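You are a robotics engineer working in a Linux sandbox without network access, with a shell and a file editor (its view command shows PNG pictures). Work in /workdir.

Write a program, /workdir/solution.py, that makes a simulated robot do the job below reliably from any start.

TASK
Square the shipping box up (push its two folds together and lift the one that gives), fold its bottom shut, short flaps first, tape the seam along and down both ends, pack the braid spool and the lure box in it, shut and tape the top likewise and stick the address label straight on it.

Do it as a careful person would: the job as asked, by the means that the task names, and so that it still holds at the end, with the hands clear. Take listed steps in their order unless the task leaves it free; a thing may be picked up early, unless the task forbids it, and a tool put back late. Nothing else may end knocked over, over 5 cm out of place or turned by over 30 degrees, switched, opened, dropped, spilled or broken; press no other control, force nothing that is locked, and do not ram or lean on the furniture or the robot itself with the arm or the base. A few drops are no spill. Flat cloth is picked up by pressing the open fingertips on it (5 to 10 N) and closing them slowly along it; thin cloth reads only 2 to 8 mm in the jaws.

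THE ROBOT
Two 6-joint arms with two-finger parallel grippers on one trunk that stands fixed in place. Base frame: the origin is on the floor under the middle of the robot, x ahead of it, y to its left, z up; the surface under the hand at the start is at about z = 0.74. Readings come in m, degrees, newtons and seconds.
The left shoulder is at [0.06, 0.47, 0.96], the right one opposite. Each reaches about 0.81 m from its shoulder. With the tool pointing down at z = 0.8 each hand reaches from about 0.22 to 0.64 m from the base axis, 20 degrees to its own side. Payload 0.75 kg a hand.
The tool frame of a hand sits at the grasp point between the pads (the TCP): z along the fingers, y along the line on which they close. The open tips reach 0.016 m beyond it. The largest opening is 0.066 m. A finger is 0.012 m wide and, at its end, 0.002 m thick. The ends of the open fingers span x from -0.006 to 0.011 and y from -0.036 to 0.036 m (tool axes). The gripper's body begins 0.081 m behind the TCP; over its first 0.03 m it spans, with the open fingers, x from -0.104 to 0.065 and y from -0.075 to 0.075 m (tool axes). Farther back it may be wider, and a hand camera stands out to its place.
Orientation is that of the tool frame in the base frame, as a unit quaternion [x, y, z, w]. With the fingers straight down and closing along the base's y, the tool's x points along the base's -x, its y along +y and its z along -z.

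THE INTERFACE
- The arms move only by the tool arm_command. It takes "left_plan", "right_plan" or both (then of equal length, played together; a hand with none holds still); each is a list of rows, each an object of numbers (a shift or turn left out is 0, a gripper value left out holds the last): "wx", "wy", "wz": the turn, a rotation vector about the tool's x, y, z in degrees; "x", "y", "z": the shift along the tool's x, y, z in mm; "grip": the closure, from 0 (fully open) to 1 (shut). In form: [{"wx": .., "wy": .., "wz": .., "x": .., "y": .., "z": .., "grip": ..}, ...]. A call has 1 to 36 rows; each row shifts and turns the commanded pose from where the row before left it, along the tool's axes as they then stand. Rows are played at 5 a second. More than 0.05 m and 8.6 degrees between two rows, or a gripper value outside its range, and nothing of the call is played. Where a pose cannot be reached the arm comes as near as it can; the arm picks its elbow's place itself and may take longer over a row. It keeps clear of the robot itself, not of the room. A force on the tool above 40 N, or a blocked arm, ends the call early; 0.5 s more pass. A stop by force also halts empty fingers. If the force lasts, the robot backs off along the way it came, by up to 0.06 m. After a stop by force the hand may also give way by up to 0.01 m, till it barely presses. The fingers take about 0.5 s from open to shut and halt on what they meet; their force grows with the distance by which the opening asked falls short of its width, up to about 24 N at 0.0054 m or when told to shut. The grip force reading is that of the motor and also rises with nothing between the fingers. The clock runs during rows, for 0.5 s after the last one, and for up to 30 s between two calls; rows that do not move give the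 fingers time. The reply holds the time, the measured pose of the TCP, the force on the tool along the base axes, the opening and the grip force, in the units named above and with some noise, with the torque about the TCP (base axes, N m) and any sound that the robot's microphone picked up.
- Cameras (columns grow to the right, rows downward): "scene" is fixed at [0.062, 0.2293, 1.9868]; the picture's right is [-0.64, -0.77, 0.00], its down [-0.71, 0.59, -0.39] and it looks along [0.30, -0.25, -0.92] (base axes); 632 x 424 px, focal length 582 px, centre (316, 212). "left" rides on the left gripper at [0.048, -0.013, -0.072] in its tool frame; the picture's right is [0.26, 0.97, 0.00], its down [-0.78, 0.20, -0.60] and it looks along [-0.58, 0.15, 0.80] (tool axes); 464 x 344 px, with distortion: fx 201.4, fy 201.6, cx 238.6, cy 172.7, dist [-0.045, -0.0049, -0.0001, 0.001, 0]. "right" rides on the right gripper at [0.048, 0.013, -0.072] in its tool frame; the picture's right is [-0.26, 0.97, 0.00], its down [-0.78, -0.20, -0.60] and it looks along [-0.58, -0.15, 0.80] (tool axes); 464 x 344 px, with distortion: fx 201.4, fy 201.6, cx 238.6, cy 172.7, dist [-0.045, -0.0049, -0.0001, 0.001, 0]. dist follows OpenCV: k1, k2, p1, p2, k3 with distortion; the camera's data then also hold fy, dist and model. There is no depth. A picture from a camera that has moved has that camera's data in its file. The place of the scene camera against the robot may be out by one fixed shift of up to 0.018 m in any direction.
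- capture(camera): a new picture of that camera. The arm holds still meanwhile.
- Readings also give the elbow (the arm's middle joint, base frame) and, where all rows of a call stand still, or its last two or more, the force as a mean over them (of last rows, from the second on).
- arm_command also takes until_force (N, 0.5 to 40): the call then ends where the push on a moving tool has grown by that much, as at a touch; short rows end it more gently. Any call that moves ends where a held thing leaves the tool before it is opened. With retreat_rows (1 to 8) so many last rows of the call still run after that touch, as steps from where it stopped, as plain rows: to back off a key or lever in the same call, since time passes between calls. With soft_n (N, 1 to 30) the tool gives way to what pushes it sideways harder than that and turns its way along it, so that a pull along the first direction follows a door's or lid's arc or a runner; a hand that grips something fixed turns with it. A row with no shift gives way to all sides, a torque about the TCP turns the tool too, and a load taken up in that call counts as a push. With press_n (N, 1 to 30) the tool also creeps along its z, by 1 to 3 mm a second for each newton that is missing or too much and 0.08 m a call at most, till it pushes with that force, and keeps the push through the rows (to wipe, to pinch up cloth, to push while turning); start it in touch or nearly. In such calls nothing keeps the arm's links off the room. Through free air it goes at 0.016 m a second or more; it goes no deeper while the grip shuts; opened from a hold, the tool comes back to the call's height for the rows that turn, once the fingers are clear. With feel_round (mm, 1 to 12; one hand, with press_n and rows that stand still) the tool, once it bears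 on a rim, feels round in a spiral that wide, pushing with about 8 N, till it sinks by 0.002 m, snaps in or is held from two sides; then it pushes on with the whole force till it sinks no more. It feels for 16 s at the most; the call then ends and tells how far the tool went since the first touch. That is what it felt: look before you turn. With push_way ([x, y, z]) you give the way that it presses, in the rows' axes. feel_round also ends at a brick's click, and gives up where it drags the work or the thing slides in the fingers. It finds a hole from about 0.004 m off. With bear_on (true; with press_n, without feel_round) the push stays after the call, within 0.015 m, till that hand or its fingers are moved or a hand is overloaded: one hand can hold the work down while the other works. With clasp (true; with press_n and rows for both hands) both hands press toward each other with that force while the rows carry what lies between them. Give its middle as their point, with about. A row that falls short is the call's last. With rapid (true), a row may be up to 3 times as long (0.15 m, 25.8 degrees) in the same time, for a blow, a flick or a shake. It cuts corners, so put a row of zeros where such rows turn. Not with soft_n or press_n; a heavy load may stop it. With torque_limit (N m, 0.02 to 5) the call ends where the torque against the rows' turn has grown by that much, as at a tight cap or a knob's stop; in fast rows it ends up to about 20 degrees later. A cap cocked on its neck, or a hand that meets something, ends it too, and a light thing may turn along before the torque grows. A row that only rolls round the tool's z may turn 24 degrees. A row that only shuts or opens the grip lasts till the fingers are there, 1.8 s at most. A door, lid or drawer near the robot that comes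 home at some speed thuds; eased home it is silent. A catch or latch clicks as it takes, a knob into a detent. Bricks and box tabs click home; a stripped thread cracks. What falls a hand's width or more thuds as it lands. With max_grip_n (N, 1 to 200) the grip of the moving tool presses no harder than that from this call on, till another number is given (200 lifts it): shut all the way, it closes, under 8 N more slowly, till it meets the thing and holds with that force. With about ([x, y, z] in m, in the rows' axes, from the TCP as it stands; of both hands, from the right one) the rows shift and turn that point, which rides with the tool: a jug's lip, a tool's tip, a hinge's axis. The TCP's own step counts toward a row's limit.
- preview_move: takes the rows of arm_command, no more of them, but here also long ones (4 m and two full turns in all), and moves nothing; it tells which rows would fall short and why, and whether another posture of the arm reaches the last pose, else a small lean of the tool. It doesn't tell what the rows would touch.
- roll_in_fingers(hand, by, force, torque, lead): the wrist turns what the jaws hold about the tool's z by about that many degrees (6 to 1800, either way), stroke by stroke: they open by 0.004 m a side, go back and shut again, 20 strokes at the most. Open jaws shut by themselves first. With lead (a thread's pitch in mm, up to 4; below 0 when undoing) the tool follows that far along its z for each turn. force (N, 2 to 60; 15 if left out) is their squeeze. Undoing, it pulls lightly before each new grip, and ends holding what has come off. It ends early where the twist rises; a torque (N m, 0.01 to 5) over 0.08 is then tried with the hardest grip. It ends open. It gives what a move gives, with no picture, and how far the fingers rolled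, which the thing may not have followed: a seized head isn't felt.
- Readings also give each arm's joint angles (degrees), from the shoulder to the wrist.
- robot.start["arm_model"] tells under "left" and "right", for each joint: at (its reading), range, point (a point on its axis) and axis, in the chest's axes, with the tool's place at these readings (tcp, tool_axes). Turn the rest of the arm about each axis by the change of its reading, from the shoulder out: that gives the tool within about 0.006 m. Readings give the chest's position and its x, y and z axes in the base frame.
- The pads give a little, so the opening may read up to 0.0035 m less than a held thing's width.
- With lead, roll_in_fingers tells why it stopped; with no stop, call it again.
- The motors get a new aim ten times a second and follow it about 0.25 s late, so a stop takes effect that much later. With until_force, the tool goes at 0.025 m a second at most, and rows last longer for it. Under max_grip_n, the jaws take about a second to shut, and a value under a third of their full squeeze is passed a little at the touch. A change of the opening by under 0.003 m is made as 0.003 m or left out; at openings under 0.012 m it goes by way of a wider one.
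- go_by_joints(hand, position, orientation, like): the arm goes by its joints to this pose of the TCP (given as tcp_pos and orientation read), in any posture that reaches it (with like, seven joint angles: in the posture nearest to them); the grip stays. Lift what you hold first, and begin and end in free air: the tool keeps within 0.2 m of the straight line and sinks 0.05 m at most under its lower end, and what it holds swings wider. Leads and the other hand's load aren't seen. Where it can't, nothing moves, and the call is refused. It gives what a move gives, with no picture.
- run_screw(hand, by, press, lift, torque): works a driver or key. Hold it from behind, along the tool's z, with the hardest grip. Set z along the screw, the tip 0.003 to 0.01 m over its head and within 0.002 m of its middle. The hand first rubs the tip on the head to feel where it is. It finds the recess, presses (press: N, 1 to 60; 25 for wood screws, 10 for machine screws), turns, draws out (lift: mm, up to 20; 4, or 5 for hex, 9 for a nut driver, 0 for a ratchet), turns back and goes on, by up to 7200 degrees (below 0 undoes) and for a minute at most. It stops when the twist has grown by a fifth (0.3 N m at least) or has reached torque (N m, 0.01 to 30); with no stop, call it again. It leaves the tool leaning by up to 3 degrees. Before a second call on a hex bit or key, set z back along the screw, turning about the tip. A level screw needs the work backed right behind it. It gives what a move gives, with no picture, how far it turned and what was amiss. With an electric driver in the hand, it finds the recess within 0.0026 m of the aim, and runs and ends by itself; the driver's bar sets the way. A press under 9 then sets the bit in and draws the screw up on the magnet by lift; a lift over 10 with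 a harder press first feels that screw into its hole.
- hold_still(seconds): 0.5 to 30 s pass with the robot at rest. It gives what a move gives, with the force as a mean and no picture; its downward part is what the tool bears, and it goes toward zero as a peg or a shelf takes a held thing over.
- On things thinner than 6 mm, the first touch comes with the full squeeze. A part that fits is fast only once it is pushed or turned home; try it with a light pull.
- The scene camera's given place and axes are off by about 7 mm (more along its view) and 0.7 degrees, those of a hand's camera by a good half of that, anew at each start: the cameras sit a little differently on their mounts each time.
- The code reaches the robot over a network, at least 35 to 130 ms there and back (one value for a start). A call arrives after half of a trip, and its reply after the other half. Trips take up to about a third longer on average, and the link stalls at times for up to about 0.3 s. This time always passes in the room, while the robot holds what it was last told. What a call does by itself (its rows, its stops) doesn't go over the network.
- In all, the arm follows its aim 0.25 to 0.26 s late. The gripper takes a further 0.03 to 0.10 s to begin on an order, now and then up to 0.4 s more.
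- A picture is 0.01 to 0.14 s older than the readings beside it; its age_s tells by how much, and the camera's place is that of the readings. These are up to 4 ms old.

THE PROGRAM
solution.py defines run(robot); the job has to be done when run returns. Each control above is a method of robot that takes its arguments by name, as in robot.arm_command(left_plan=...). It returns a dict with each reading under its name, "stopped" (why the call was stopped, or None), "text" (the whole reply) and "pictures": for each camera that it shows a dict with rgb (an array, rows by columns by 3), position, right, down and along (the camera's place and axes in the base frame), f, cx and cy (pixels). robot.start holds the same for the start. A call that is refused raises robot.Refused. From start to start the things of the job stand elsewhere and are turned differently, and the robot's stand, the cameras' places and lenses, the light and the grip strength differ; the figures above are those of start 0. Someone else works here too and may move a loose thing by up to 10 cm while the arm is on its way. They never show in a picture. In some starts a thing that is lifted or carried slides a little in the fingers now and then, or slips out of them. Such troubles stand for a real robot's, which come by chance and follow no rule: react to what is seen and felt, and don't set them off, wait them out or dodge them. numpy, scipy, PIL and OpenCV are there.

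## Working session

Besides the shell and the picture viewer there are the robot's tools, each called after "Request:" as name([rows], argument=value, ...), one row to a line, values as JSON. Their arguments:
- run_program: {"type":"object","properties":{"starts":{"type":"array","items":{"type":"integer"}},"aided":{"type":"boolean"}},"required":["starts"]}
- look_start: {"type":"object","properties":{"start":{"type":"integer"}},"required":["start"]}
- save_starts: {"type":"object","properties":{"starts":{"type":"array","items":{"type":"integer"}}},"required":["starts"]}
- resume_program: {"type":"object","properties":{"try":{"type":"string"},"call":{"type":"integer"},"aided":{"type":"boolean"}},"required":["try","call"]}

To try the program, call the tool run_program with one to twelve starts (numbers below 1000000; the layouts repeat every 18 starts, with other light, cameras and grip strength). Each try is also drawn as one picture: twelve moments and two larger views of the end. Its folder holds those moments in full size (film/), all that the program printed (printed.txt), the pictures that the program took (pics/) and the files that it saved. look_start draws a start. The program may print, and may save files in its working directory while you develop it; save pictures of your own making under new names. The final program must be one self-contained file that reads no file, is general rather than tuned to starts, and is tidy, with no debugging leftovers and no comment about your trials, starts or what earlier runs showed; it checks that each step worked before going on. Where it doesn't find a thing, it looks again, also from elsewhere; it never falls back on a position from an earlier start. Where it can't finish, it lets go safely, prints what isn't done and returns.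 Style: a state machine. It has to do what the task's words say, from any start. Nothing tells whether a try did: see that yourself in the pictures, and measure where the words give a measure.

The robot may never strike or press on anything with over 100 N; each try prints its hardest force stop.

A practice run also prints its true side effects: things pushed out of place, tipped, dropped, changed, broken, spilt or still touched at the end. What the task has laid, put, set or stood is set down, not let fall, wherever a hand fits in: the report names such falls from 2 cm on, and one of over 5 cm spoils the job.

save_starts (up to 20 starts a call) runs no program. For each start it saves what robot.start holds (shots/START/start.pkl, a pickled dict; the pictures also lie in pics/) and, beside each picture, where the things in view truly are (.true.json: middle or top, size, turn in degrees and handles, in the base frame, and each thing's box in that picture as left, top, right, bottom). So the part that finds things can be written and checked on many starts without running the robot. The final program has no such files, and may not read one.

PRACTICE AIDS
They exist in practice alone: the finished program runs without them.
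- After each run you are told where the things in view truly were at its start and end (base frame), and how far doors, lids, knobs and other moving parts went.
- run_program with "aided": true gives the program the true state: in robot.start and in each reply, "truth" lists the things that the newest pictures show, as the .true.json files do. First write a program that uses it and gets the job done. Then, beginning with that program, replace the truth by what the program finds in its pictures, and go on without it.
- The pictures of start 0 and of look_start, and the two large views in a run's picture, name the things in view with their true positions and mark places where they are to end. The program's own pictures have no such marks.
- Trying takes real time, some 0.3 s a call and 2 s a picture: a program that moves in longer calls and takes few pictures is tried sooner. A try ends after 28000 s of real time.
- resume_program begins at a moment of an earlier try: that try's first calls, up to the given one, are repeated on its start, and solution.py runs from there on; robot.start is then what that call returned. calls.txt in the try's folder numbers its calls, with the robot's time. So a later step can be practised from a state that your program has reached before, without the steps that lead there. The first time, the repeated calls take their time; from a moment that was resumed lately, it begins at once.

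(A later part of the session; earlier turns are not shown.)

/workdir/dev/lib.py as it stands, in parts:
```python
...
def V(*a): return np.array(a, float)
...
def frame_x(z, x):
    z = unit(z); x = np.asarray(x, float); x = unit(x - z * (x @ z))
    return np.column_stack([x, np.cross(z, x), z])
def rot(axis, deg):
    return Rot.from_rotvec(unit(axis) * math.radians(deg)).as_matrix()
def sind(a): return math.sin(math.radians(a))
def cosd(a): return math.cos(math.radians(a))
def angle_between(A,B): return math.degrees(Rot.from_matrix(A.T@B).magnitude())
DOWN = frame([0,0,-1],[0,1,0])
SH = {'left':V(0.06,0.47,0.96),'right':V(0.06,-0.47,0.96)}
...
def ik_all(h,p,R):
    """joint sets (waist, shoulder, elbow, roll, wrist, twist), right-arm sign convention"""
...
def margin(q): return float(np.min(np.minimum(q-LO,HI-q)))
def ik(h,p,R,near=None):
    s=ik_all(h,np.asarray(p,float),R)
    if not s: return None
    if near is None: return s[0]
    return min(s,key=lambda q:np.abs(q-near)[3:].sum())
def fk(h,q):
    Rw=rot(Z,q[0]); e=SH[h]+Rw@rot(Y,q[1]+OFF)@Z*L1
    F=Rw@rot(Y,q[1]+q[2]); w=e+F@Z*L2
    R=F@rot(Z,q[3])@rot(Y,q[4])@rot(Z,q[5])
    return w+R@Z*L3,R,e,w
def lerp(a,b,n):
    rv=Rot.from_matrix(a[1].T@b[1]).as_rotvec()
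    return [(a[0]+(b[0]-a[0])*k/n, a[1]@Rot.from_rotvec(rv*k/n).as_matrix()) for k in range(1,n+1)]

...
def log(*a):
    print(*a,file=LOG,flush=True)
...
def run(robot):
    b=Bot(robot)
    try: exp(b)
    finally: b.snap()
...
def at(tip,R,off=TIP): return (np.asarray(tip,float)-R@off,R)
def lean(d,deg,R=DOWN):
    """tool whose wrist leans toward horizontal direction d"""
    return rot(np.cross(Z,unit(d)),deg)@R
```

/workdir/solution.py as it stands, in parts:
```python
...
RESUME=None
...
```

```bash
cd /workdir; ls; ls dev runs; cat dev/lib.py; cat dev/b.py
```

```text
dev
pics
runs
shots
solution.py
start0
dev:
L
P
b.py
e1.py
e2.py
e3.py
e4.py
e5.py
lib.py
lib0.py
mont.py
t.py

runs:
002_start0
003_start0
004_start0
005_start0
006_start17
007_start7
008_start7
009_start7
010_start4
011_start4
import math, time, json, pickle
import numpy as np
import cv2
from scipy.spatial.transform import Rotation as Rot
np.set_printoptions(suppress=True, linewidth=200)
X, Y, Z = np.eye(3)
def V(*a): return np.array(a, float)
def unit(v):
    v = np.asarray(v, float); return v / np.linalg.norm(v)
def frame(z, y):
    z = unit(z); y = np.asarray(y, float); y = unit(y - z * (y @ z))
    return np.column_stack([np.cross(y, z), y, z])
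def frame_x(z, x):
    z = unit(z); x = np.asarray(x, float); x = unit(x - z * (x @ z))
    return np.column_stack([x, np.cross(z, x), z])
def rot(axis, deg):
    return Rot.from_rotvec(unit(axis) * math.radians(deg)).as_matrix()
def sind(a): return math.sin(math.radians(a))
def cosd(a): return math.cos(math.radians(a))
def angle_between(A,B): return math.degrees(Rot.from_matrix(A.T@B).magnitude())
DOWN = frame([0,0,-1],[0,1,0])
SH = {'left':V(0.06,0.47,0.96),'right':V(0.06,-0.47,0.96)}
L1,L2,L3,OFF=0.3059,0.300,0.1998,11.31
LO=V(-175,-104,2,-175,-105,-175); HI=V(175,70,178,175,126,175)
def ik_all(h,p,R):
    """joint sets (waist, shoulder, elbow, roll, wrist, twist), right-arm sign convention"""
    w=p-L3*R[:,2]-SH[h]
    r=math.hypot(w[0],w[1]); d=np.linalg.norm(w)
    if d>L1+L2-0.002 or d<0.06: return []
    q1=math.degrees(math.atan2(w[1],w[0]))
    bend=180-math.degrees(math.acos((L1*L1+L2*L2-d*d)/(2*L1*L2)))
    up=math.degrees(math.atan2(r,w[2]))-math.degrees(math.acos((L1*L1+d*d-L2*L2)/(2*L1*d)))
    q2=up-OFF; q3=bend+OFF
    F=rot(Z,q1)@rot(Y,q2+q3)
    M=F.T@R
    out=[]
    b=math.degrees(math.acos(max(-1,min(1,M[2,2]))))
    a=math.degrees(math.atan2(M[1,2],M[0,2])); c=math.degrees(math.atan2(M[2,1],-M[2,0]))
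    for a_,b_,c_ in ((a,b,c),(a+180,-b,c+180)):
        out.append(V(q1,q2,q3,(a_+180)%360-180,b_,(c_+180)%360-180))
    return out
def margin(q): return float(np.min(np.minimum(q-LO,HI-q)))
def ik(h,p,R,near=None):
    s=ik_all(h,np.asarray(p,float),R)
    if not s: return None
    if near is None: return s[0]
    return min(s,key=lambda q:np.abs(q-near)[3:].sum())
def fk(h,q):
    Rw=rot(Z,q[0]); e=SH[h]+Rw@rot(Y,q[1]+OFF)@Z*L1
    F=Rw@rot(Y,q[1]+q[2]); w=e+F@Z*L2
    R=F@rot(Z,q[3])@rot(Y,q[4])@rot(Z,q[5])
    return w+R@Z*L3,R,e,w
def lerp(a,b,n):
    rv=Rot.from_matrix(a[1].T@b[1]).as_rotvec()
    return [(a[0]+(b[0]-a[0])*k/n, a[1]@Rot.from_rotvec(rv*k/n).as_matrix()) for k in range(1,n+1)]

LOG=open('log.txt','w') if __name__!='lib' else None
def log(*a):
    print(*a,file=LOG,flush=True)
class Bot:
    def __init__(s, robot):
        s.r = robot; s.last = robot.start; s.truth=robot.start.get('truth'); s.n=0
        if 'left_tcp_pos' not in s.last: s.last=robot.hold_still(seconds=0.5); s.n+=1
        s.cmd = {h: s.pose(h) for h in ('left','right')}; s.mem={}; s.hist={}
        if RESUME:
            n,(s.cmd,s.mem)=pickle.loads(RESUME); s.n+=n
    def snap(s):
        s.hist[s.n]=pickle.loads(pickle.dumps((s.cmd,s.mem))); pickle.dump(s.hist,open('hist.pkl','wb'))
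    def pose(s, h):
        return np.array(s.last[h+'_tcp_pos'], float), Rot.from_quat(s.last[h+'_orientation']).as_matrix()
    def q(s,h):
        q=np.array(s.last[h+'_joint angles'])[[0,1,3,4,5,6]]
        if h=='left': q=q*V(-1,1,1,-1,1,-1)
        return q
    def call(s,name,**kw):
        s.snap()
        r=getattr(s.r,name)(**kw); s.n+=1
        if 'truth' in r: s.truth=r['truth']
        if 'left_tcp_pos' in r: s.last=r
        return r
    def report(s,hands,tag=''):
        s.data=getattr(s,'data',[]); s.data.append((s.n,dict(s.cmd),{k:v for k,v in s.last.items() if k not in('pictures','truth')},list(hands))); pickle.dump(s.data,open('data.pkl','wb'))
        for h in hands:
            p,R=s.pose(h)
            f=lambda v:' '.join(str(int(round(x))) for x in v)
            log(f"#{s.n} {tag} {h[0]} {f(p*1000)} e {f((p-s.cmd[h][0])*1000)} F {f(s.last[h+'_ft_force'])} w{s.last[h+'_gripper_width']*1000:.0f} |q {f(s.q(h))} r {f(np.degrees(Rot.from_matrix(R@s.cmd[h][1].T).as_rotvec()))}")
        extra=[l for l in s.last['text'].split('\n') if not l.startswith(('t:','left_','right_','chest','left joints','right joints','stops so far','stopped in'))]
        if extra or s.last['stopped']: log('    !!',str(s.last['stopped'])[:150],str(extra)[:150])
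    def play(s,paths,grip=None,tag='',**kw):
        n=max(len(p) for p in paths.values())
        plans={}
        for h,path in paths.items():
            path=list(path)+[path[-1]]*(n-len(path)); paths[h]=path
            p,R=s.cmd[h]; rows=[]; q=s.q(h); warned=False
            for w in path:
                d=R.T@(w[0]-p)*1000; rv=np.degrees(Rot.from_matrix(R.T@w[1]).as_rotvec())
                row=dict(x=d[0],y=d[1],z=d[2],wx=rv[0],wy=rv[1],wz=rv[2])
                if len(w)>2 and w[2] is not None: row['grip']=w[2]
                elif grip and h in grip: row['grip']=grip[h]
                rows.append({k:float(v) for k,v in row.items()}); p,R=w[0],w[1]
                q2=ik(h,p,R,q)
                if (q2 is None or margin(q2)<0 or np.abs(q2-q).max()>40) and not warned: warned=True; log('   IK?',h,p.round(3),q.round(),None if q2 is None else q2.round())
                if q2 is not None: q=q2
            plans[h]=rows
        for i in range(0,n,36):
            s.call('arm_command',**{h+'_plan':p[i:i+36] for h,p in plans.items()},**kw)
            for h in plans: s.cmd[h]=paths[h][min(n,i+36)-1][:2]
            if s.last['stopped']: break
        s.report(plans,tag)
        if s.last['stopped']:
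            for h in plans: s.cmd[h]=s.pose(h)
        return s.last
    def move(s, step=0.03, ang=7, grip=None, n=1, **kw):
        t = {h:kw.pop(h) for h in ('left','right') if h in kw}
        t = {h:(s.cmd[h][0] if p is None else np.array(p,float), s.cmd[h][1] if R is None else R) for h,(p,R) in t.items()}
        for h in grip or {}: t.setdefault(h,s.cmd[h])
        for h,(p,R) in t.items():
            p0,R0=s.cmd[h]
            n=max(n,math.ceil(np.linalg.norm(p-p0)/step),math.ceil(angle_between(R0,R)/ang))
        return s.play({h:lerp(s.cmd[h],w,n) for h,w in t.items()},grip=grip,**kw)
    def rel(s,**kw):
        for h in ('left','right'):
            if h in kw: kw[h]=(s.cmd[h][0]+np.array(kw[h],float),None)
        return s.move(**kw)
    def jmove(s,h,p,R,flip=False,grip=None):
        q0=s.q(h); q0=ik(h,*s.cmd[h],q0); q1=ik_all(h,np.array(p,float),R)[1 if flip else 0]
        n=1
        while True:
            path=[fk(h,q0+(q1-q0)*k/n)[:2] for k in range(n+1)]
            if all(np.linalg.norm(a[0]-b[0])<0.035 and angle_between(a[1],b[1])<7.5 for a,b in zip(path,path[1:])): break
            n+=1
        return s.play({h:path[1:]},grip=None if grip is None else {h:grip})
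    def cap(s,*cs):
        for c in cs:
            r=s.call('capture',camera=c); log(f'#{s.n} cap {c}')
        return r['pictures'][c]
    def thing(s,name):
        for t in s.truth:
            if t['name']==name: return t
    def box(s):
        o=[]
        for t in s.truth:
            if t['name'].startswith('shipping box'):
                nm=''.join(w[0] if w not in('back','bottom') else w[:2] for w in t['name'].split()[2:])
                if 'now' in t:
                    if abs(t['now'])>=1 and nm!='baw': o.append(f"{nm}={t['now']:.0f}")
                elif not nm: o.append(f"BOX{t['centre']} y{t['yaw']:.0f} t{t.get('tilt')}")
        log('   ',' '.join(sorted(o)))

def run(robot):
    b=Bot(robot)
    try: exp(b)
    finally: b.snap()
def jac(h,q):
    p,R,e,w=fk(h,q); Rw=rot(Z,q[0]); F=Rw@rot(Y,q[1]+q[2])
    axes=[Z,Rw@Y,Rw@Y,F@Z,F@rot(Z,q[3])@Y,R@Z]; pts=[SH[h],SH[h],e,w,w,w]
    return np.column_stack([np.r_[np.cross(a,p-o),a] for a,o in zip(axes,pts)])
TIP=V(0,0,0.016)
def at(tip,R,off=TIP): return (np.asarray(tip,float)-R@off,R)
def lean(d,deg,R=DOWN):
    """tool whose wrist leans toward horizontal direction d"""
    return rot(np.cross(Z,unit(d)),deg)@R
import sys,pickle,glob
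# b.py exp.py [try call]
src=open('/workdir/dev/lib.py').read()
res=None
files=[a for a in sys.argv[1:] if a.endswith('.py')]; rest=[a for a in sys.argv[1:] if not a.endswith('.py')]
if rest:
    d=glob.glob(f'/workdir/runs/{int(rest[0]):03d}_*')[0]; n=int(rest[1])
    res=pickle.dumps((n,pickle.load(open(d+'/hist.pkl','rb'))[n])); print(d.split('/')[-1],n)
open('/workdir/solution.py','w').write(src+f'\nRESUME={res!r}\n'+'\n'.join(open('/workdir/dev/'+f).read() for f in files))
```

View /workdir/start0/pics/000_scene.png

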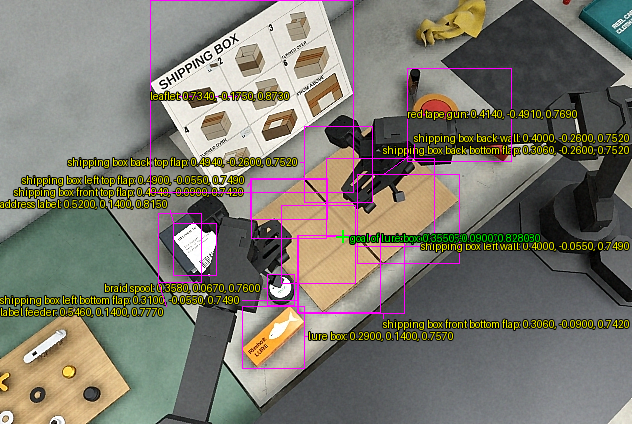

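```bash
cd /workdir; cat dev/e4.py dev/e5.py; cat dev/L dev/P; cat shots/0/pics/000_scene.true.json | head -c 6000; ls runs/*/pics | head -80
```

```text
CAMP={'left':V(0.048,-0.013,-0.072),'right':V(0.048,0.013,-0.072)}
def exp(b):
    out=[]
    def shot(c,o):
        p=b.cap(c); out.append((c,p,b.pose(o),b.last[o+'_gripper_width']))
    # left looks at the right hand
    RLk=frame_x(V(0,-1,-1.3),V(0,1,-1))
    b.move(left=(V(0.40,0.10,1.0),None),right=(V(0.40,-0.15,1.0),DOWN),grip={'left':0,'right':1})
    b.jmove('left',V(0.40,0.02,0.99),RLk)
    b.move(right=(V(0.37,-0.13,0.97),DOWN)); shot('left','right')
    b.move(right=(V(0.37,-0.14,0.97),rot(Z,-90)@DOWN)); shot('left','right')
    b.move(grip={'right':0},n=4); shot('left','right')
    b.move(right=(V(0.37,-0.14,0.97),rot(Z,-45)@DOWN)); shot('left','right')
    b.cap('scene')
    pickle.dump(out,open('shots.pkl','wb'))
def sync(b,h,p,R):
    b.call('go_by_joints',hand=h,position=[float(x) for x in p],orientation=[float(x) for x in Rot.from_matrix(R).as_quat()])
    b.cmd[h]=(np.array(p,float),R); b.report([h],'sync')
def exp(b):
    rng=np.random.default_rng(1)
    sync(b,'left',V(0.36,0.25,1.0),DOWN); sync(b,'right',V(0.36,-0.25,1.0),DOWN)
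    for k in range(50):
        t={}
        for h,sg in (('left',1),('right',-1)):
            while True:
                if k%2==0: p,R=V(0.38,0.27*sg,1.0)+rng.uniform(-1,1,3)*V(.1,.12,.1),Rot.from_rotvec(rng.uniform(-.6,.6,3)).as_matrix()@DOWN
                else: p,R=b.cmd[h][0]+rng.uniform(-.02,.02,3),Rot.from_rotvec(rng.uniform(-.05,.05,3)).as_matrix()@b.cmd[h][1]
                q=ik(h,p,R)
                if q is not None and margin(q)>12 and q[4]>25 and q[2]>35: break
            t[h]=(p,R)
        qa={h:ik(h,*b.cmd[h]) for h in t}; qb={h:ik(h,*t[h]) for h in t}
        n=20 if k%2==0 else 3
        b.play({h:[fk(h,qa[h]+(qb[h]-qa[h])*i/n)[:2] for i in range(1,n+1)] for h in t})
#!/bin/bash
# L [try] : show the log of a try without joints
d=$(ls -d /workdir/runs/${1:-}* | tail -1); echo $d; sed 's/ |q.*//' $d/log.txt | grep -v ' cap '; tail -5 $d/printed.txt | cut -c1-300
#!/bin/bash
# P cols scale [glob] : montage of the last try's pictures
d=$(ls -d /workdir/runs/${T:-}* | tail -1); python3 /workdir/dev/mont.py /tmp/a.png $1 $2 $(ls $d/pics/*${3:-}.png | grep -v /000_ | sed "s/\$/${4:-}/")
{"time_s": 0.0, "things": [{"name": "shipping box", "centre": [0.4, -0.09, 0.742], "size": [0.24, 0.101, 0.004], "yaw": -90.0, "tilt": 0, "foot_top_z": [0.74, 0.743]}, {"name": "braid spool", "centre": [0.358, 0.067, 0.76], "size": [0.056, 0.056, 0.04], "yaw": -87.0, "tilt": 0, "foot_top_z": [0.74, 0.78], "box": [267, 274, 294, 305]}, {"name": "shipping box inside", "top": [0.355, -0.09, 0.828], "size": [0.228, 0.158], "yaw": -90.0}, {"name": "lure box", "centre": [0.29, 0.14, 0.757], "size": [0.13, 0.045, 0.035], "yaw": -87.0, "tilt": 0, "foot_top_z": [0.74, 0.775], "box": [242, 306, 304, 368]}, {"name": "address label", "centre": [0.52, 0.14, 0.815], "size": [0.076, 0.114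, 0.0], "yaw": -90.0, "tilt": 0, "foot_top_z": [0.814, 0.816], "box": [173, 223, 216, 275]}, {"name": "shipping box front bottom flap", "centre": [0.306, -0.09, 0.742], "handles": [[0.271, -0.051, 0.742]], "moves": "turns", "axis": [0.0, 1.0, 0.0], "pivot": [0.349, -0.09, 0.742], "now": 0.0, "shut_open": [90.0, 0.0], "box": [298, 235, 404, 313]}, {"name": "shipping box left bottom flap", "centre": [0.31, -0.055, 0.749], "handles": [[0.275, -0.082, 0.75]], "moves": "turns", "axis": [0.0, -1.0, 0.03], "pivot": [0.353, -0.055, 0.749], "now": 0.0, "shut_open": [90.0, 0.0], "box": [297, 235, 380, 312]}, {"name": "shipping box back bottom flap", "centre": [0.306, -0.26, 0.752], "handles": [[0.271, -0.299, 0.752]], "moves": "turns", "axis": [0.0, -1.0, 0.0], "pivot": [0.349, -0.26, 0.752], "now": 0.0, "shut_open": [90.0, 0.0], "box": [357, 174, 459, 263]}, {"name": "shipping box left wall", "centre": [0.4, -0.055, 0.749], "moves": "turns", "axis": [-1.0, 0.0, 0.0], "pivot": [0.4, -0.14, 0.75], "now": 2.0, "shut_open": [90.0, 0.0], "box": [281, 205, 355, 283]}, {"name": "shipping box back wall", "centre": [0.4, -0.26, 0.752], "moves": "turns", "axis": [-1.0, 0.0, 0.0], "pivot": [0.4, -0.38, 0.75], "now": 178.0, "shut_open": [90.0, 0.0], "box": [326, 158, 434, 236]}, {"name": "shipping box front top flap", "centre": [0.494, -0.09, 0.742], "handles": [[0.529, -0.09, 0.742]], "moves": "turns", "axis": [0.0, -1.0, 0.0], "pivot": [0.451, -0.09, 0.742], "now": 0.0, "shut_open": [90.0, 0.0], "box": [250, 178, 327, 219]}, {"name": "shipping box left top flap", "centre": [0.49, -0.055, 0.749], "handles": [[0.525, -0.055, 0.749]], "moves": "turns", "axis": [0.0, 1.0, -0.03], "pivot": [0.447, -0.055, 0.749], "now": 0.0, "shut_open": [90.0, 0.0], "box": [251, 179, 326, 238]}, {"name": "shipping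 box back top flap", "centre": [0.494, -0.26, 0.752], "handles": [[0.529, -0.26, 0.752]], "moves": "turns", "axis": [0.0, 1.0, 0.0], "pivot": [0.451, -0.26, 0.752], "now": 0.0, "shut_open": [90.0, 0.0], "box": [304, 126, 372, 202]}, {"name": "label feeder", "centre": [0.546, 0.14, 0.777], "size": [0.12, 0.118, 0.075], "yaw": -90.0, "tilt": 0, "foot_top_z": [0.74, 0.815], "box": [158, 213, 201, 282]}, {"name": "red tape gun", "centre": [0.414, -0.491, 0.769], "size": [0.307, 0.125, 0.058], "yaw": 10.0, "tilt": 0, "foot_top_z": [0.74, 0.798], "handles": [[0.325, -0.524, 0.769]], "box": [407, 68, 511, 161]}, {"name": "leaflet", "centre": [0.734, -0.175, 0.873], "size": [0.42, 0.193, 0.265], "yaw": -90.0, "tilt": 0, "foot_top_z": [0.74, 1.005], "box": [150, 0, 353, 192]}]}runs/002_start0/pics:
000_left.json
000_left.png
000_right.json
000_right.png
000_scene.json
000_scene.png
002_right.json
002_right.png
004_right.json
004_right.png
007_right.json
007_right.png
009_right.json
009_right.png
013_right.json
013_right.png
014_left.json
014_left.png
015_scene.json
015_scene.png
017_right.json
017_right.png
018_left.json
018_left.png
022_right.json
022_right.png
024_right.json
024_right.png
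025_left.json
025_left.png
027_right.json
027_right.png
028_left.json
028_left.png

runs/003_start0/pics:
000_left.json
000_left.png
000_right.json
000_right.png
000_scene.json
000_scene.png
003_left.json
003_left.png
004_right.json
004_right.png
014_left.json
014_left.png
015_right.json
015_right.png
016_scene.json
016_scene.png
029_left.json
029_left.png
030_right.json
030_right.png
031_scene.json
031_scene.png
038_left.json
038_left.png
039_right.json
039_right.png
040_scene.json
040_scene.png

runs/004_start0/pics:
000_left.json
000_left.png
000_right.json
000_right.png
000_scene.json
000_scene.png
014_scene.json
014_scene.png
021_scene.json
021_scene.png

runs/005_start0/pics:
032_left.json
```

```bash
cd /workdir/dev; cat > fitlag.py <<'E'
import pickle,glob,numpy as np
from lib import *
for d in ['../runs/011_start4']:
    data=pickle.load(open(d+'/data.pkl','rb'))
    for h in ('left','right'):
        rows=[];prev=None;qprev=None
        for n,cmd,last,hands in data[2:]:
            q=np.array(last[h+'_joint angles'])[[0,1,3,4,5,6]]
            p=np.array(last[h+'_tcp_pos']);R=Rot.from_quat(last[h+'_orientation']).as_matrix()
            qm=ik(h,p,R); qc=ik(h,*cmd[h],qm)
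            if prev is not None: rows.append((qc,qm,qc-prev))
            prev=qc
        qc=np.array([r[0] for r in rows]);qm=np.array([r[1] for r in rows]);dq=np.array([r[2] for r in rows])
        lag=qc-qm
        g=[]
        for q in qm:
            p,R,e,w=fk(h,q); r=lambda v:(v-SH[h])@(rot(Z,q[0])@X)
            g.append([r(e),r(w)-r(e),r(p)-r(w)])
        g=np.array(g)
        for j in range(6):
            m=np.abs(dq[:,j])>1.5
            A=np.column_stack([np.ones(m.sum()),np.sign(dq[m,j])]+([g[m,0],g[m,1],g[m,2]] if j==1 else [g[m,1],g[m,2]] if j==2 else [g[m,2]] if j==4 else []))
            c=np.linalg.lstsq(A,lag[m,j],rcond=None)[0]
            print(h,j+1,m.sum(),c.round(2),(A@c-lag[m,j]).std().round(2))
E
python3 fitlag.py; cat e3.py
```

```text
left 1 38 [-0.03  0.26] 0.1
left 2 39 [ 0.16  0.55 -3.55 -1.99 -0.9 ] 0.14
left 3 38 [-0.1   0.41 -1.56  0.26] 0.1
left 4 33 [-0.05  0.28] 0.24
left 5 37 [-0.13  0.15 -1.86] 0.13
left 6 43 [-0.01  0.3 ] 0.17
right 1 36 [-0.01  0.37] 0.13
right 2 42 [ 0.82  0.57 -2.9  -4.17 -1.69] 0.18
right 3 43 [-1.48  0.62  3.31  1.52] 0.22
right 4 38 [0.04 0.34] 0.21
right 5 41 [-0.21  0.14 -2.92] 0.21
right 6 40 [-0.06  0.32] 0.26
def about(b,h,off,R):
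    p,R0=b.cmd[h]; return (p+R0@off-R@off,R)
def exp(b):
    tipR=V(0,0,0.012); tipL=V(0,0.033,0.012)
    def test():
        b.box()
        return b.thing('shipping box left wall')['now']>4
    b.rel(left=(0,0,0),right=(0,0,0.006),n=5,clasp=True,press_n=15)
    if test(): return
    for f in (20,24):
        b.rel(left=(0,0,0),right=(0,0,0),n=8,clasp=True,press_n=f)
        if test(): return
    b.cap('right','left')
    for a in (7,11,15,19):
        b.move(right=about(b,'right',tipR,rot(X,a+7)@DOWN),left=about(b,'left',tipL,rot(X,-10+(a-3))@DOWN),n=8,clasp=True,press_n=22)
        if test(): return
    b.cap('right','left')
```

```bash
cd /workdir/dev; cp lib.py lib1.py; python3 - <<'E'
s=open('lib.py').read()
a=s.index('class Bot:'); b=s.index('def run(robot):')
new='''HANDS=('left','right')
FRIC=V(0.3,0.55,0.5,0.3,0.15,0.3)
def sag(h,q):
    p,R,e,w=fk(h,q); out=rot(Z,q[0])@X
    re,rw,rt=(e-SH[h])@out,(w-e)@out,(p-w)@out
    return V(0,0.4-3.2*re-3.0*rw-1.3*rt,-0.55,0,-0.17-2.3*rt,0)
class Arm:
    def __init__(s,h,pose):
        s.h=h; s.want=s.cmd=pose; s.q=ik(h,*pose); s.way=np.zeros(6); s.bias=np.zeros(6)
    def aim(s,pose):
        q=ik(s.h,*pose,s.q)
        if q is None or margin(q)<0 or np.abs(q-s.q).max()>40:
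            log('   IK?',s.h,pose[0].round(3),s.q.round(),None if q is None else q.round())
            if q is None: s.want=s.cmd=pose; return pose
        s.way=np.clip(s.way+(q-s.q)/0.3,-1,1); s.q=q; s.want=pose
        s.cmd=fk(s.h,q+sag(s.h,q)+FRIC*s.way+s.bias)[:2]
        return s.cmd
class Bot:
    def __init__(s, robot):
        s.r = robot; s.last = robot.start; s.truth=robot.start.get('truth'); s.n=0
        if 'left_tcp_pos' not in s.last: s.last=robot.hold_still(seconds=0.5); s.n+=1
        s.arm = {h: Arm(h,s.pose(h)) for h in HANDS}; s.mem={}; s.hist={}
        if RESUME:
            n,(arms,s.mem)=pickle.loads(RESUME); s.n+=n
            for h in HANDS: s.arm[h].__dict__.update(arms[h])
    def snap(s):
        s.hist[s.n]=pickle.loads(pickle.dumps(({h:s.arm[h].__dict__ for h in HANDS},s.mem))); pickle.dump(s.hist,open('hist.pkl','wb'))
    def pose(s, h):
        return np.array(s.last[h+'_tcp_pos'], float), Rot.from_quat(s.last[h+'_orientation']).as_matrix()
    def want(s,h): return s.arm[h].want
    def force(s,h): return np.array(s.last[h+'_ft_force'])
    def call(s,name,**kw):
        r=getattr(s.r,name)(**kw); s.n+=1
        if 'truth' in r: s.truth=r['truth']
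        if 'left_tcp_pos' in r: s.last=r
        return r
    def report(s,hands,tag=''):
        for h in hands:
            p,R=s.pose(h); w=s.arm[h].want
            f=lambda v:' '.join(str(int(round(x))) for x in v)
            log(f"#{s.n} {tag} {h[0]} {f(p*1000)} e {f((p-w[0])*1000)} F {f(s.last[h+'_ft_force'])} w{s.last[h+'_gripper_width']*1000:.0f} |q {f(s.arm[h].q)} r {f(np.degrees(Rot.from_matrix(R@w[1].T).as_rotvec()))}")
        extra=[l for l in s.last['text'].split('\\n') if not l.startswith(('t:','left_','right_','chest','left joints','right joints','stops so far','stopped in'))]
        if extra or s.last['stopped']: log('    !!',str(s.last['stopped'])[:150],str(extra)[:150])
    def sync(s,h,p,R,like=None):
        a=s.arm[h]; a.q=ik(h,p,R) if like is None else ik(h,p,R,like); c=a.aim((np.array(p,float),R))
        kw={}
        if like is not None:
            q=a.q*(V(-1,1,1,-1,1,-1) if h=='left' else 1); kw['like']=[float(x) for x in np.insert(q,2,0)]
        s.call('go_by_joints',hand=h,position=[float(x) for x in c[0]],orientation=[float(x) for x in Rot.from_matrix(c[1]).as_quat()],**kw)
        s.report([h],'sync'); s.snap()
    def play(s,paths,grip=None,tag='',**kw):
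        n=max(len(p) for p in paths.values())
        for i in range(0,n,36):
            plans={}
            for h,path in paths.items():
                a=s.arm[h]; rows=[]
                for w in (list(path)+[path[-1]]*(n-len(path)))[i:i+36]:
                    p,R=a.cmd; c=a.aim(w[:2])
                    d=R.T@(c[0]-p)*1000; rv=np.degrees(Rot.from_matrix(R.T@c[1]).as_rotvec())
                    row=dict(x=d[0],y=d[1],z=d[2],wx=rv[0],wy=rv[1],wz=rv[2])
                    if len(w)>2 and w[2] is not None: row['grip']=w[2]
                    elif grip and h in grip: row['grip']=grip[h]
                    rows.append({k:round(float(v),4) for k,v in row.items()})
                plans[h+'_plan']=rows
            s.call('arm_command',**plans,**kw)
            s.report(paths,tag)
            if s.last['stopped']:
                for h in paths:
                    a=s.arm[h]; a.want=a.cmd=s.pose(h); q=ik(h,*a.want,a.q); a.q=a.q if q is None else q
            s.snap()
            if s.last['stopped']: break
        return s.last
    def move(s, step=0.03, ang=6.5, grip=None, n=1, **kw):
        t = {h:kw.pop(h) for h in HANDS if h in kw}
        t = {h:(s.want(h)[0] if p is None else np.array(p,float), s.want(h)[1] if R is None else R) for h,(p,R) in t.items()}
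        for h in grip or {}: t.setdefault(h,s.want(h))
        for h,(p,R) in t.items():
            p0,R0=s.want(h)
            n=max(n,math.ceil(np.linalg.norm(p-p0)/step),math.ceil(angle_between(R0,R)/ang))
        return s.play({h:lerp(s.want(h),w,n) for h,w in t.items()},grip=grip,**kw)
    def via(s,h,*poses,step=0.03,ang=6.5,**kw):
        return s.play({h:chain(s.want(h),poses,step,ang)},**kw)
    def settle(s,*hs,tol=0.0015,tries=2):
        for _ in range(tries):
            off=[h for h in hs if np.linalg.norm(s.pose(h)[0]-s.want(h)[0])>tol]
            if not off: return
            for h in off:
                a=s.arm[h]; q=ik(h,*s.pose(h),a.q)
                if q is None: continue
                e=np.clip(a.q-q,-1.5,1.5); e[3:]*=abs(sind(a.q[4]))>0.3; m=np.abs(e)>0.08
                a.way[m]=np.sign(e[m]); a.bias+=0.8*e*m
            s.play({h:[s.want(h)]*2 for h in off},tag='settle')
    def rel(s,**kw):
        for h in HANDS:
            if h in kw: kw[h]=(s.want(h)[0]+np.array(kw[h],float),None)
        return s.move(**kw)
    def jpath(s,h,p,R,flip=False):
        q0=s.arm[h].q; q1=ik_all(h,np.array(p,float),R)[1 if flip else 0]
        n=1
        while True:
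            path=[fk(h,q0+(q1-q0)*k/n)[:2] for k in range(n+1)]
            if all(np.linalg.norm(a[0]-b[0])<0.035 and angle_between(a[1],b[1])<6.5 for a,b in zip(path,path[1:])): break
            n+=1
        return path[1:]
    def jmove(s,h,p,R,flip=False,grip=None):
        return s.play({h:s.jpath(h,p,R,flip)},grip=None if grip is None else {h:grip})
    def wait(s,t):
        s.call('hold_still',seconds=t); s.snap()
    def cap(s,*cs):
        for c in cs:
            r=s.call('capture',camera=c); log(f'#{s.n} cap {c}'); s.snap()
        return r['pictures'][c]
    def thing(s,name):
        for t in s.truth:
            if t['name']==name: return t
    def box(s):
        o=[]
        for t in s.truth or []:
            if t['name'].startswith('shipping box'):
                nm=''.join(w[0] if w not in('back','bottom') else w[:2] for w in t['name'].split()[2:])
                if 'now' in t:
                    if abs(t['now'])>=1 and nm!='baw': o.append(f"{nm}={t['now']:.0f}")
                elif not nm: o.append(f"BOX{t['centre']} y{t['yaw']:.0f} t{t.get('tilt')}")
        log('   ',' '.join(sorted(o)))
def chain(start,poses,step=0.03,ang=6.5):
    out=[]
    for w in poses:
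        w=(np.array(w[0],float),start[1] if w[1] is None else w[1])+tuple(w[2:])
        n=max(1,math.ceil(np.linalg.norm(w[0]-start[0])/step),math.ceil(angle_between(start[1],w[1])/ang))
        out+=[x+tuple(w[2:]) for x in lerp(start,w,n)]; start=w
    return out

'''
open('lib.py','w').write(s[:a]+new+s[b:])
E
cat > f1.py <<'E'
def exp(b):
    t=b.thing('shipping box'); c=V(*t['centre']); c[2]=0.74
    B=rot(Z,t['yaw']+90); b.mem['c']=c; b.mem['B']=B
    P=lambda x,y,z:c+B@V(x,y,z)
    b.sync('left',V(0.33,0.13,1.0),DOWN); b.sync('right',V(0.33,-0.2,1.0),DOWN)
    RL=lean(V(-0.5,1,0),15,rot(Z,-60)@DOWN)
    RR=B@lean(-X,10,rot(Z,90)@DOWN)
    b.move(left=at(P(-0.01,0.07,0.04),RL),right=at(P(-0.16,-0.20,0.04),RR),grip={'left':1,'right':1})
    b.move(left=at(P(-0.01,0.07,0.015),RL),right=at(P(-0.16,-0.20,0.012),RR),step=0.01); b.settle('left','right')
    b.move(left=at(P(-0.01,0.07,0.0),RL),right=at(P(-0.155,-0.20,0.005),RR),step=0.003); b.settle('right')
    b.cap('right')
    b.move(right=at(P(-0.128,-0.20,0.005),RR),step=0.003); b.box()
    r=0.078
    for a0,a1 in((0,20),(20,60),(60,100)):
        b.play({'right':[at(P(-0.051-r*cosd(a),-0.20,0.005+r*sind(a)*(1 if a<40 else 1-(a-40)/250)),RR) for a in np.arange(a0+4,a1+1,4)]}); b.box()
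    b.cap('scene','right')
E
python3 b.py f1.py
```

```text
(no output)
```

Request:
run_program(starts=[0], aided=true)

```text
start 0: the program ran to its end; ended at 20 s after 16 calls; force stops 0; side effects: order carton left is still touched; picture: runs/012_start0/film.png
truly, at the start (base frame, m): shipping box middle [0.4, -0.09, 0.742], turned -90.0 degrees; braid spool middle [0.358, 0.067, 0.76], turned -87.0 degrees; shipping box inside top [0.355, -0.09, 0.828], turned -90.0 degrees; lure box middle [0.29, 0.14, 0.757], turned -87.0 degrees; address label middle [0.52, 0.14, 0.815], turned -90.0 degrees; shipping box front bottom flap middle [0.306, -0.09, 0.742], turned to 0.0 degrees (shut 90.0, open 0.0); shipping box left bottom flap middle [0.31, -0.055, 0.749], turned to 0.0 degrees (shut 90.0, open 0.0); shipping box back bottom flap middle [0.306, -0.26, 0.752], turned to 0.0 degrees (shut 90.0, open 0.0); shipping box left wall middle [0.4, -0.055, 0.749], turned to 2.0 degrees (shut 90.0, open 0.0); shipping box back wall middle [0.4, -0.26, 0.752], turned to 178.0 degrees (shut 90.0, open 0.0); shipping box front top flap middle [0.494, -0.09, 0.742], turned to 0.0 degrees (shut 90.0, open 0.0); shipping box left top flap middle [0.49, -0.055, 0.749], turned to 0.0 degrees (shut 90.0, open 0.0); shipping box back top flap middle [0.494, -0.26, 0.752], turned to 0.0 degrees (shut 90.0, open 0.0); label feeder middle [0.546, 0.14, 0.777], turned -90.0 degrees; red tape gun middle [0.414, -0.491, 0.769], turned 10.0 degrees; leaflet middle [0.734, -0.175, 0.873], turned -90.0 degrees
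truly, at the end (base frame, m): shipping box middle [0.403, -0.095, 0.742], turned -90.0 degrees; braid spool middle [0.358, 0.067, 0.76], turned -87.0 degrees; shipping box inside top [0.358, -0.095, 0.828], turned -90.0 degrees; lure box middle [0.29, 0.14, 0.757], turned -87.0 degrees; address label middle [0.52, 0.14, 0.815], turned -90.0 degrees; shipping box left wall middle [0.403, -0.06, 0.749], turned to 2.0 degrees (shut 90.0, open 0.0); shipping box left bottom flap middle [0.313, -0.06, 0.749], turned to 0.0 degrees (shut 90.0, open 0.0); shipping box back wall middle [0.402, -0.265, 0.752], turned to 178.0 degrees (shut 90.0, open 0.0); shipping box back bottom flap middle [0.308, -0.265, 0.752], turned to 0.0 degrees (shut 90.0, open 0.0); shipping box left top flap middle [0.493, -0.061, 0.749], turned to 0.0 degrees (shut 90.0, open 0.0); shipping box front bottom flap middle [0.309, -0.095, 0.742], turned to 0.0 degrees (shut 90.0, open 0.0); shipping box front top flap middle [0.497, -0.096, 0.742], turned to 0.0 degrees (shut 90.0, open 0.0); shipping box back top flap middle [0.496, -0.266, 0.752], turned to 0.0 degrees (shut 90.0, open 0.0); red tape gun middle [0.414, -0.491, 0.769], turned 10.0 degrees; label feeder middle [0.546, 0.14, 0.777], turned -90.0 degrees; leaflet middle [0.734, -0.175, 0.873], turned -90.0 degrees
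truly, parts that move: shipping box front bottom flap turns from 90 (shut) to 0 (open) degrees: 0 at the start, 0 to 0 on the way, 0 at the end; shipping box left bottom flap turns from 90 (shut) to 0 (open) degrees: 0 at the start, 0 to 0 on the way, 0 at the end; shipping box back bottom flap turns from 90 (shut) to 0 (open) degrees: 0 at the start, 0 to 0 on the way, 0 at the end; shipping box left wall turns from 90 (shut) to 0 (open) degrees: 2 at the start, 2 to 2 on the way, 2 at the end; shipping box back wall turns from 90 (shut) to 0 (open) degrees: 178 at the start, 178 to 178 on the way, 178 at the end; shipping box front top flap turns from 90 (shut) to 0 (open) degrees: 0 at the start, 0 to 0 on the way, 0 at the end; shipping box left top flap turns from 90 (shut) to 0 (open) degrees: 0 at the start, 0 to 0 on the way, 0 at the end; shipping box back top flap turns from 90 (shut) to 0 (open) degrees: 0 at the start, 0 to 0 on the way, 0 at the end
```

```bash
cd /workdir/dev; ./L; ./P 3 1
```

```text
/workdir/runs/012_start0
#1 sync l 330 127 996 e 0 -3 -4 F 5 -8 1 w66
#2 sync r 332 -197 998 e 2 3 -2 F 5 6 1 w66
#3  l 388 -17 798 e 0 0 2 F -5 8 1 w0
#3  r 243 -284 807 e 6 6 11 F 1 0 4 w0
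    !! None ["right hand out of reach, approached as far as the arm can: row 14 (row 14: the arm would meet the robot's body; short by 0.014 m and 5.0 degrees)"]
#4  l 387 -18 774 e -1 -2 4 F -1 2 2 w0
#4  r 242 -284 779 e 5 6 12 F 2 1 3 w0
#5 settle l 390 -15 771 e 2 1 0 F -6 8 2 w0
#5 settle r 240 -286 776 e 2 4 9 F 1 -1 4 w0
    !! None ["right hand out of reach, approached as far as the arm can: row 1 (row 1: the arm would meet the robot's body; short by 0.009 m and 2.0 degrees)"]
#6 settle l 389 -16 770 e 1 1 0 F -5 8 2 w0
#6 settle r 240 -286 776 e 2 4 9 F -1 -1 2 w0
    !! None ["right hand out of reach, approached as far as the arm can: row 1 (row 1: the arm would meet the robot's body; short by 0.012 m and 1.0 degrees)"]
#7  l 392 -21 767 e 4 -4 11 F -3 6 10 w0
#7  r 240 -286 776 e -2 4 16 F 1 1 3 w0
#8 settle r 240 -286 776 e -2 4 16 F 0 1 4 w0
    !! None ["right hand out of reach, approached as far as the arm can: row 1 (row 1: the arm would meet the robot's body; short by 0.022 m and 3.0 degrees)"]
#9 settle r 240 -286 776 e -2 4 16 F 0 0 2 w0
    !! None ["right hand out of reach, approached as far as the arm can: row 1 (row 1: the arm would meet the robot's body; short by 0.014 m and 2.0 degrees)"]
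#11  r 267 -284 776 e -2 7 15 F -4 -2 1 w0
    BOX[0.403, -0.095, 0.742] y-90 t0 lw=2
#12  r 273 -285 801 e 0 5 14 F -1 0 -5 w0
    BOX[0.403, -0.095, 0.742] y-90 t0 lw=2
#13  r 307 -289 835 e -1 1 12 F -4 -2 -1 w0
    BOX[0.403, -0.095, 0.742] y-90 t0 lw=2
#14  r 356 -292 829 e -4 -2 10 F -5 -2 1 w0
    BOX[0.403, -0.095, 0.742] y-90 t0 lw=2
```

View /workdir/runs/012_start0/film.png

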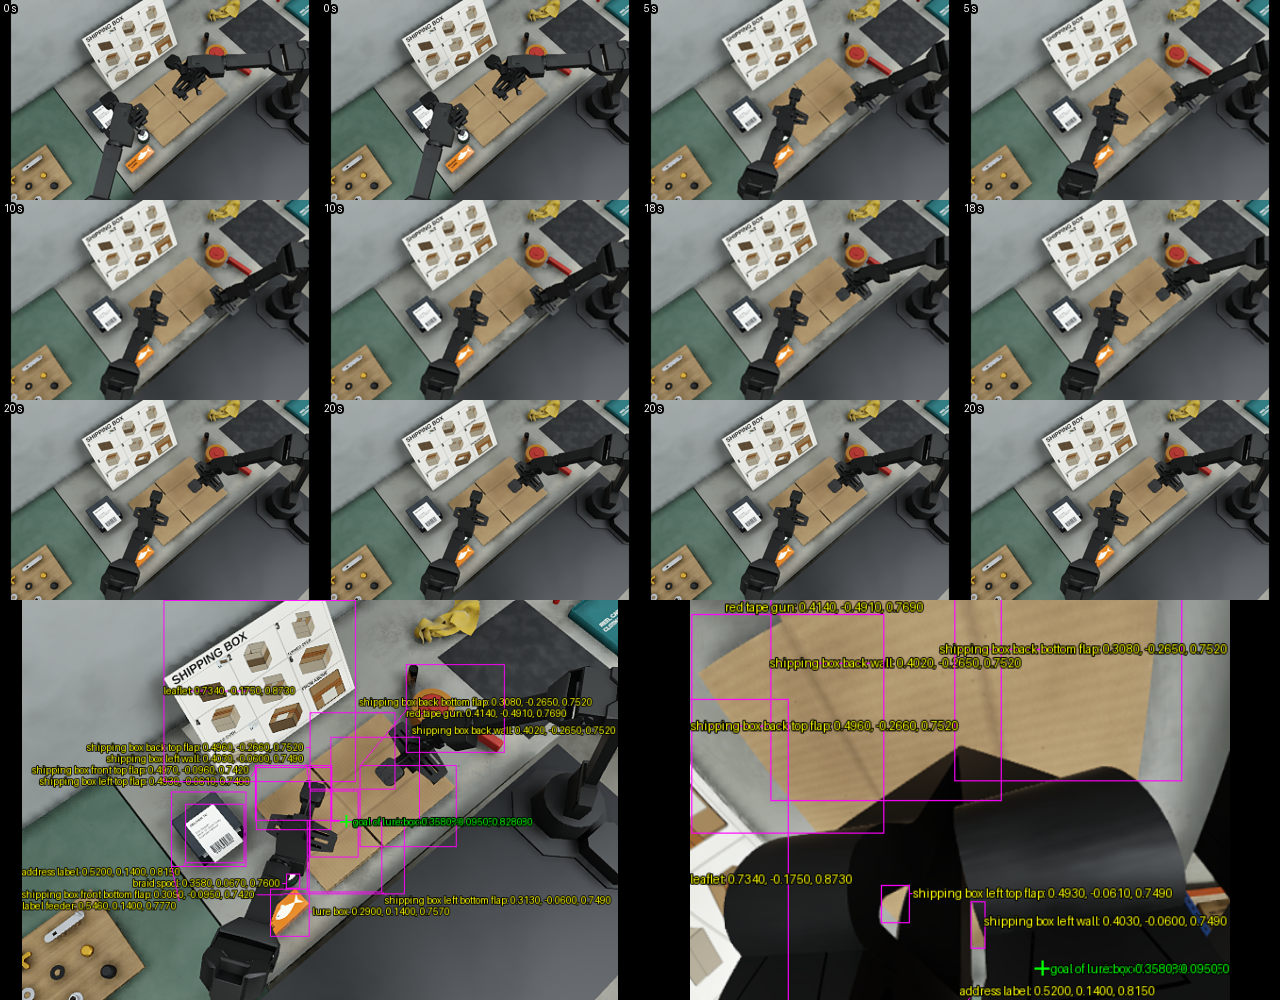

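```bash
cd /workdir/dev; cat > f2.py <<'E'
import re
def preview(b,h,poses):
    p,R=b.arm[h].cmd; rows=[]
    for c in poses:
        d=R.T@(c[0]-p)*1000; rv=np.degrees(Rot.from_matrix(R.T@c[1]).as_rotvec())
        rows.append({k:float(v) for k,v in dict(x=d[0],y=d[1],z=d[2],wx=rv[0],wy=rv[1],wz=rv[2]).items()}); p,R=c
    return b.call('preview_move',**{h+'_plan':rows})['text']
def exp(b):
    b.sync('left',V(0.33,0.4,1.1),DOWN); b.sync('right',V(0.33,-0.2,1.0),DOWN)
    first=True
    def scan(tag,R,z,y=-0.25,x0=0.36):
        nonlocal first
        xs=np.arange(x0,x0-0.17,-0.005)[:34]
        t=preview(b,'right',[(V(x0,y,1.0),R)]+[(V(x,y,z),R) for x in xs])
        if first: log(t); first=False
        m=re.search(r'row[s]? (\d+)',t)
        log(tag,'z',z,'y',y,'first bad x',None if not m else round(xs[max(0,int(m.group(1))-2)],3), 'body' if 'body' in t else t[:100])
    for yaw in (0,90,180,-90):
        for z in (0.76,0.80,0.85,0.9):
            scan(f'yaw{yaw}',rot(Z,yaw)@DOWN,z)
    for ln in (-20,20,40,60):
        for z in (0.76,0.85,0.92):
            scan(f'lean{ln}',lean(-X,ln,rot(Z,0)@DOWN),z,x0=0.42 if ln>30 else 0.36)
    for z in (0.78,0.85,0.92):
        scan('side',frame_x(Y,-Z),z,y=-0.1)
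    for y in (0,-0.1,-0.4,-0.5): scan('y',DOWN,0.76,y=y)
E
python3 b.py f2.py
```

```text
(no output)
```

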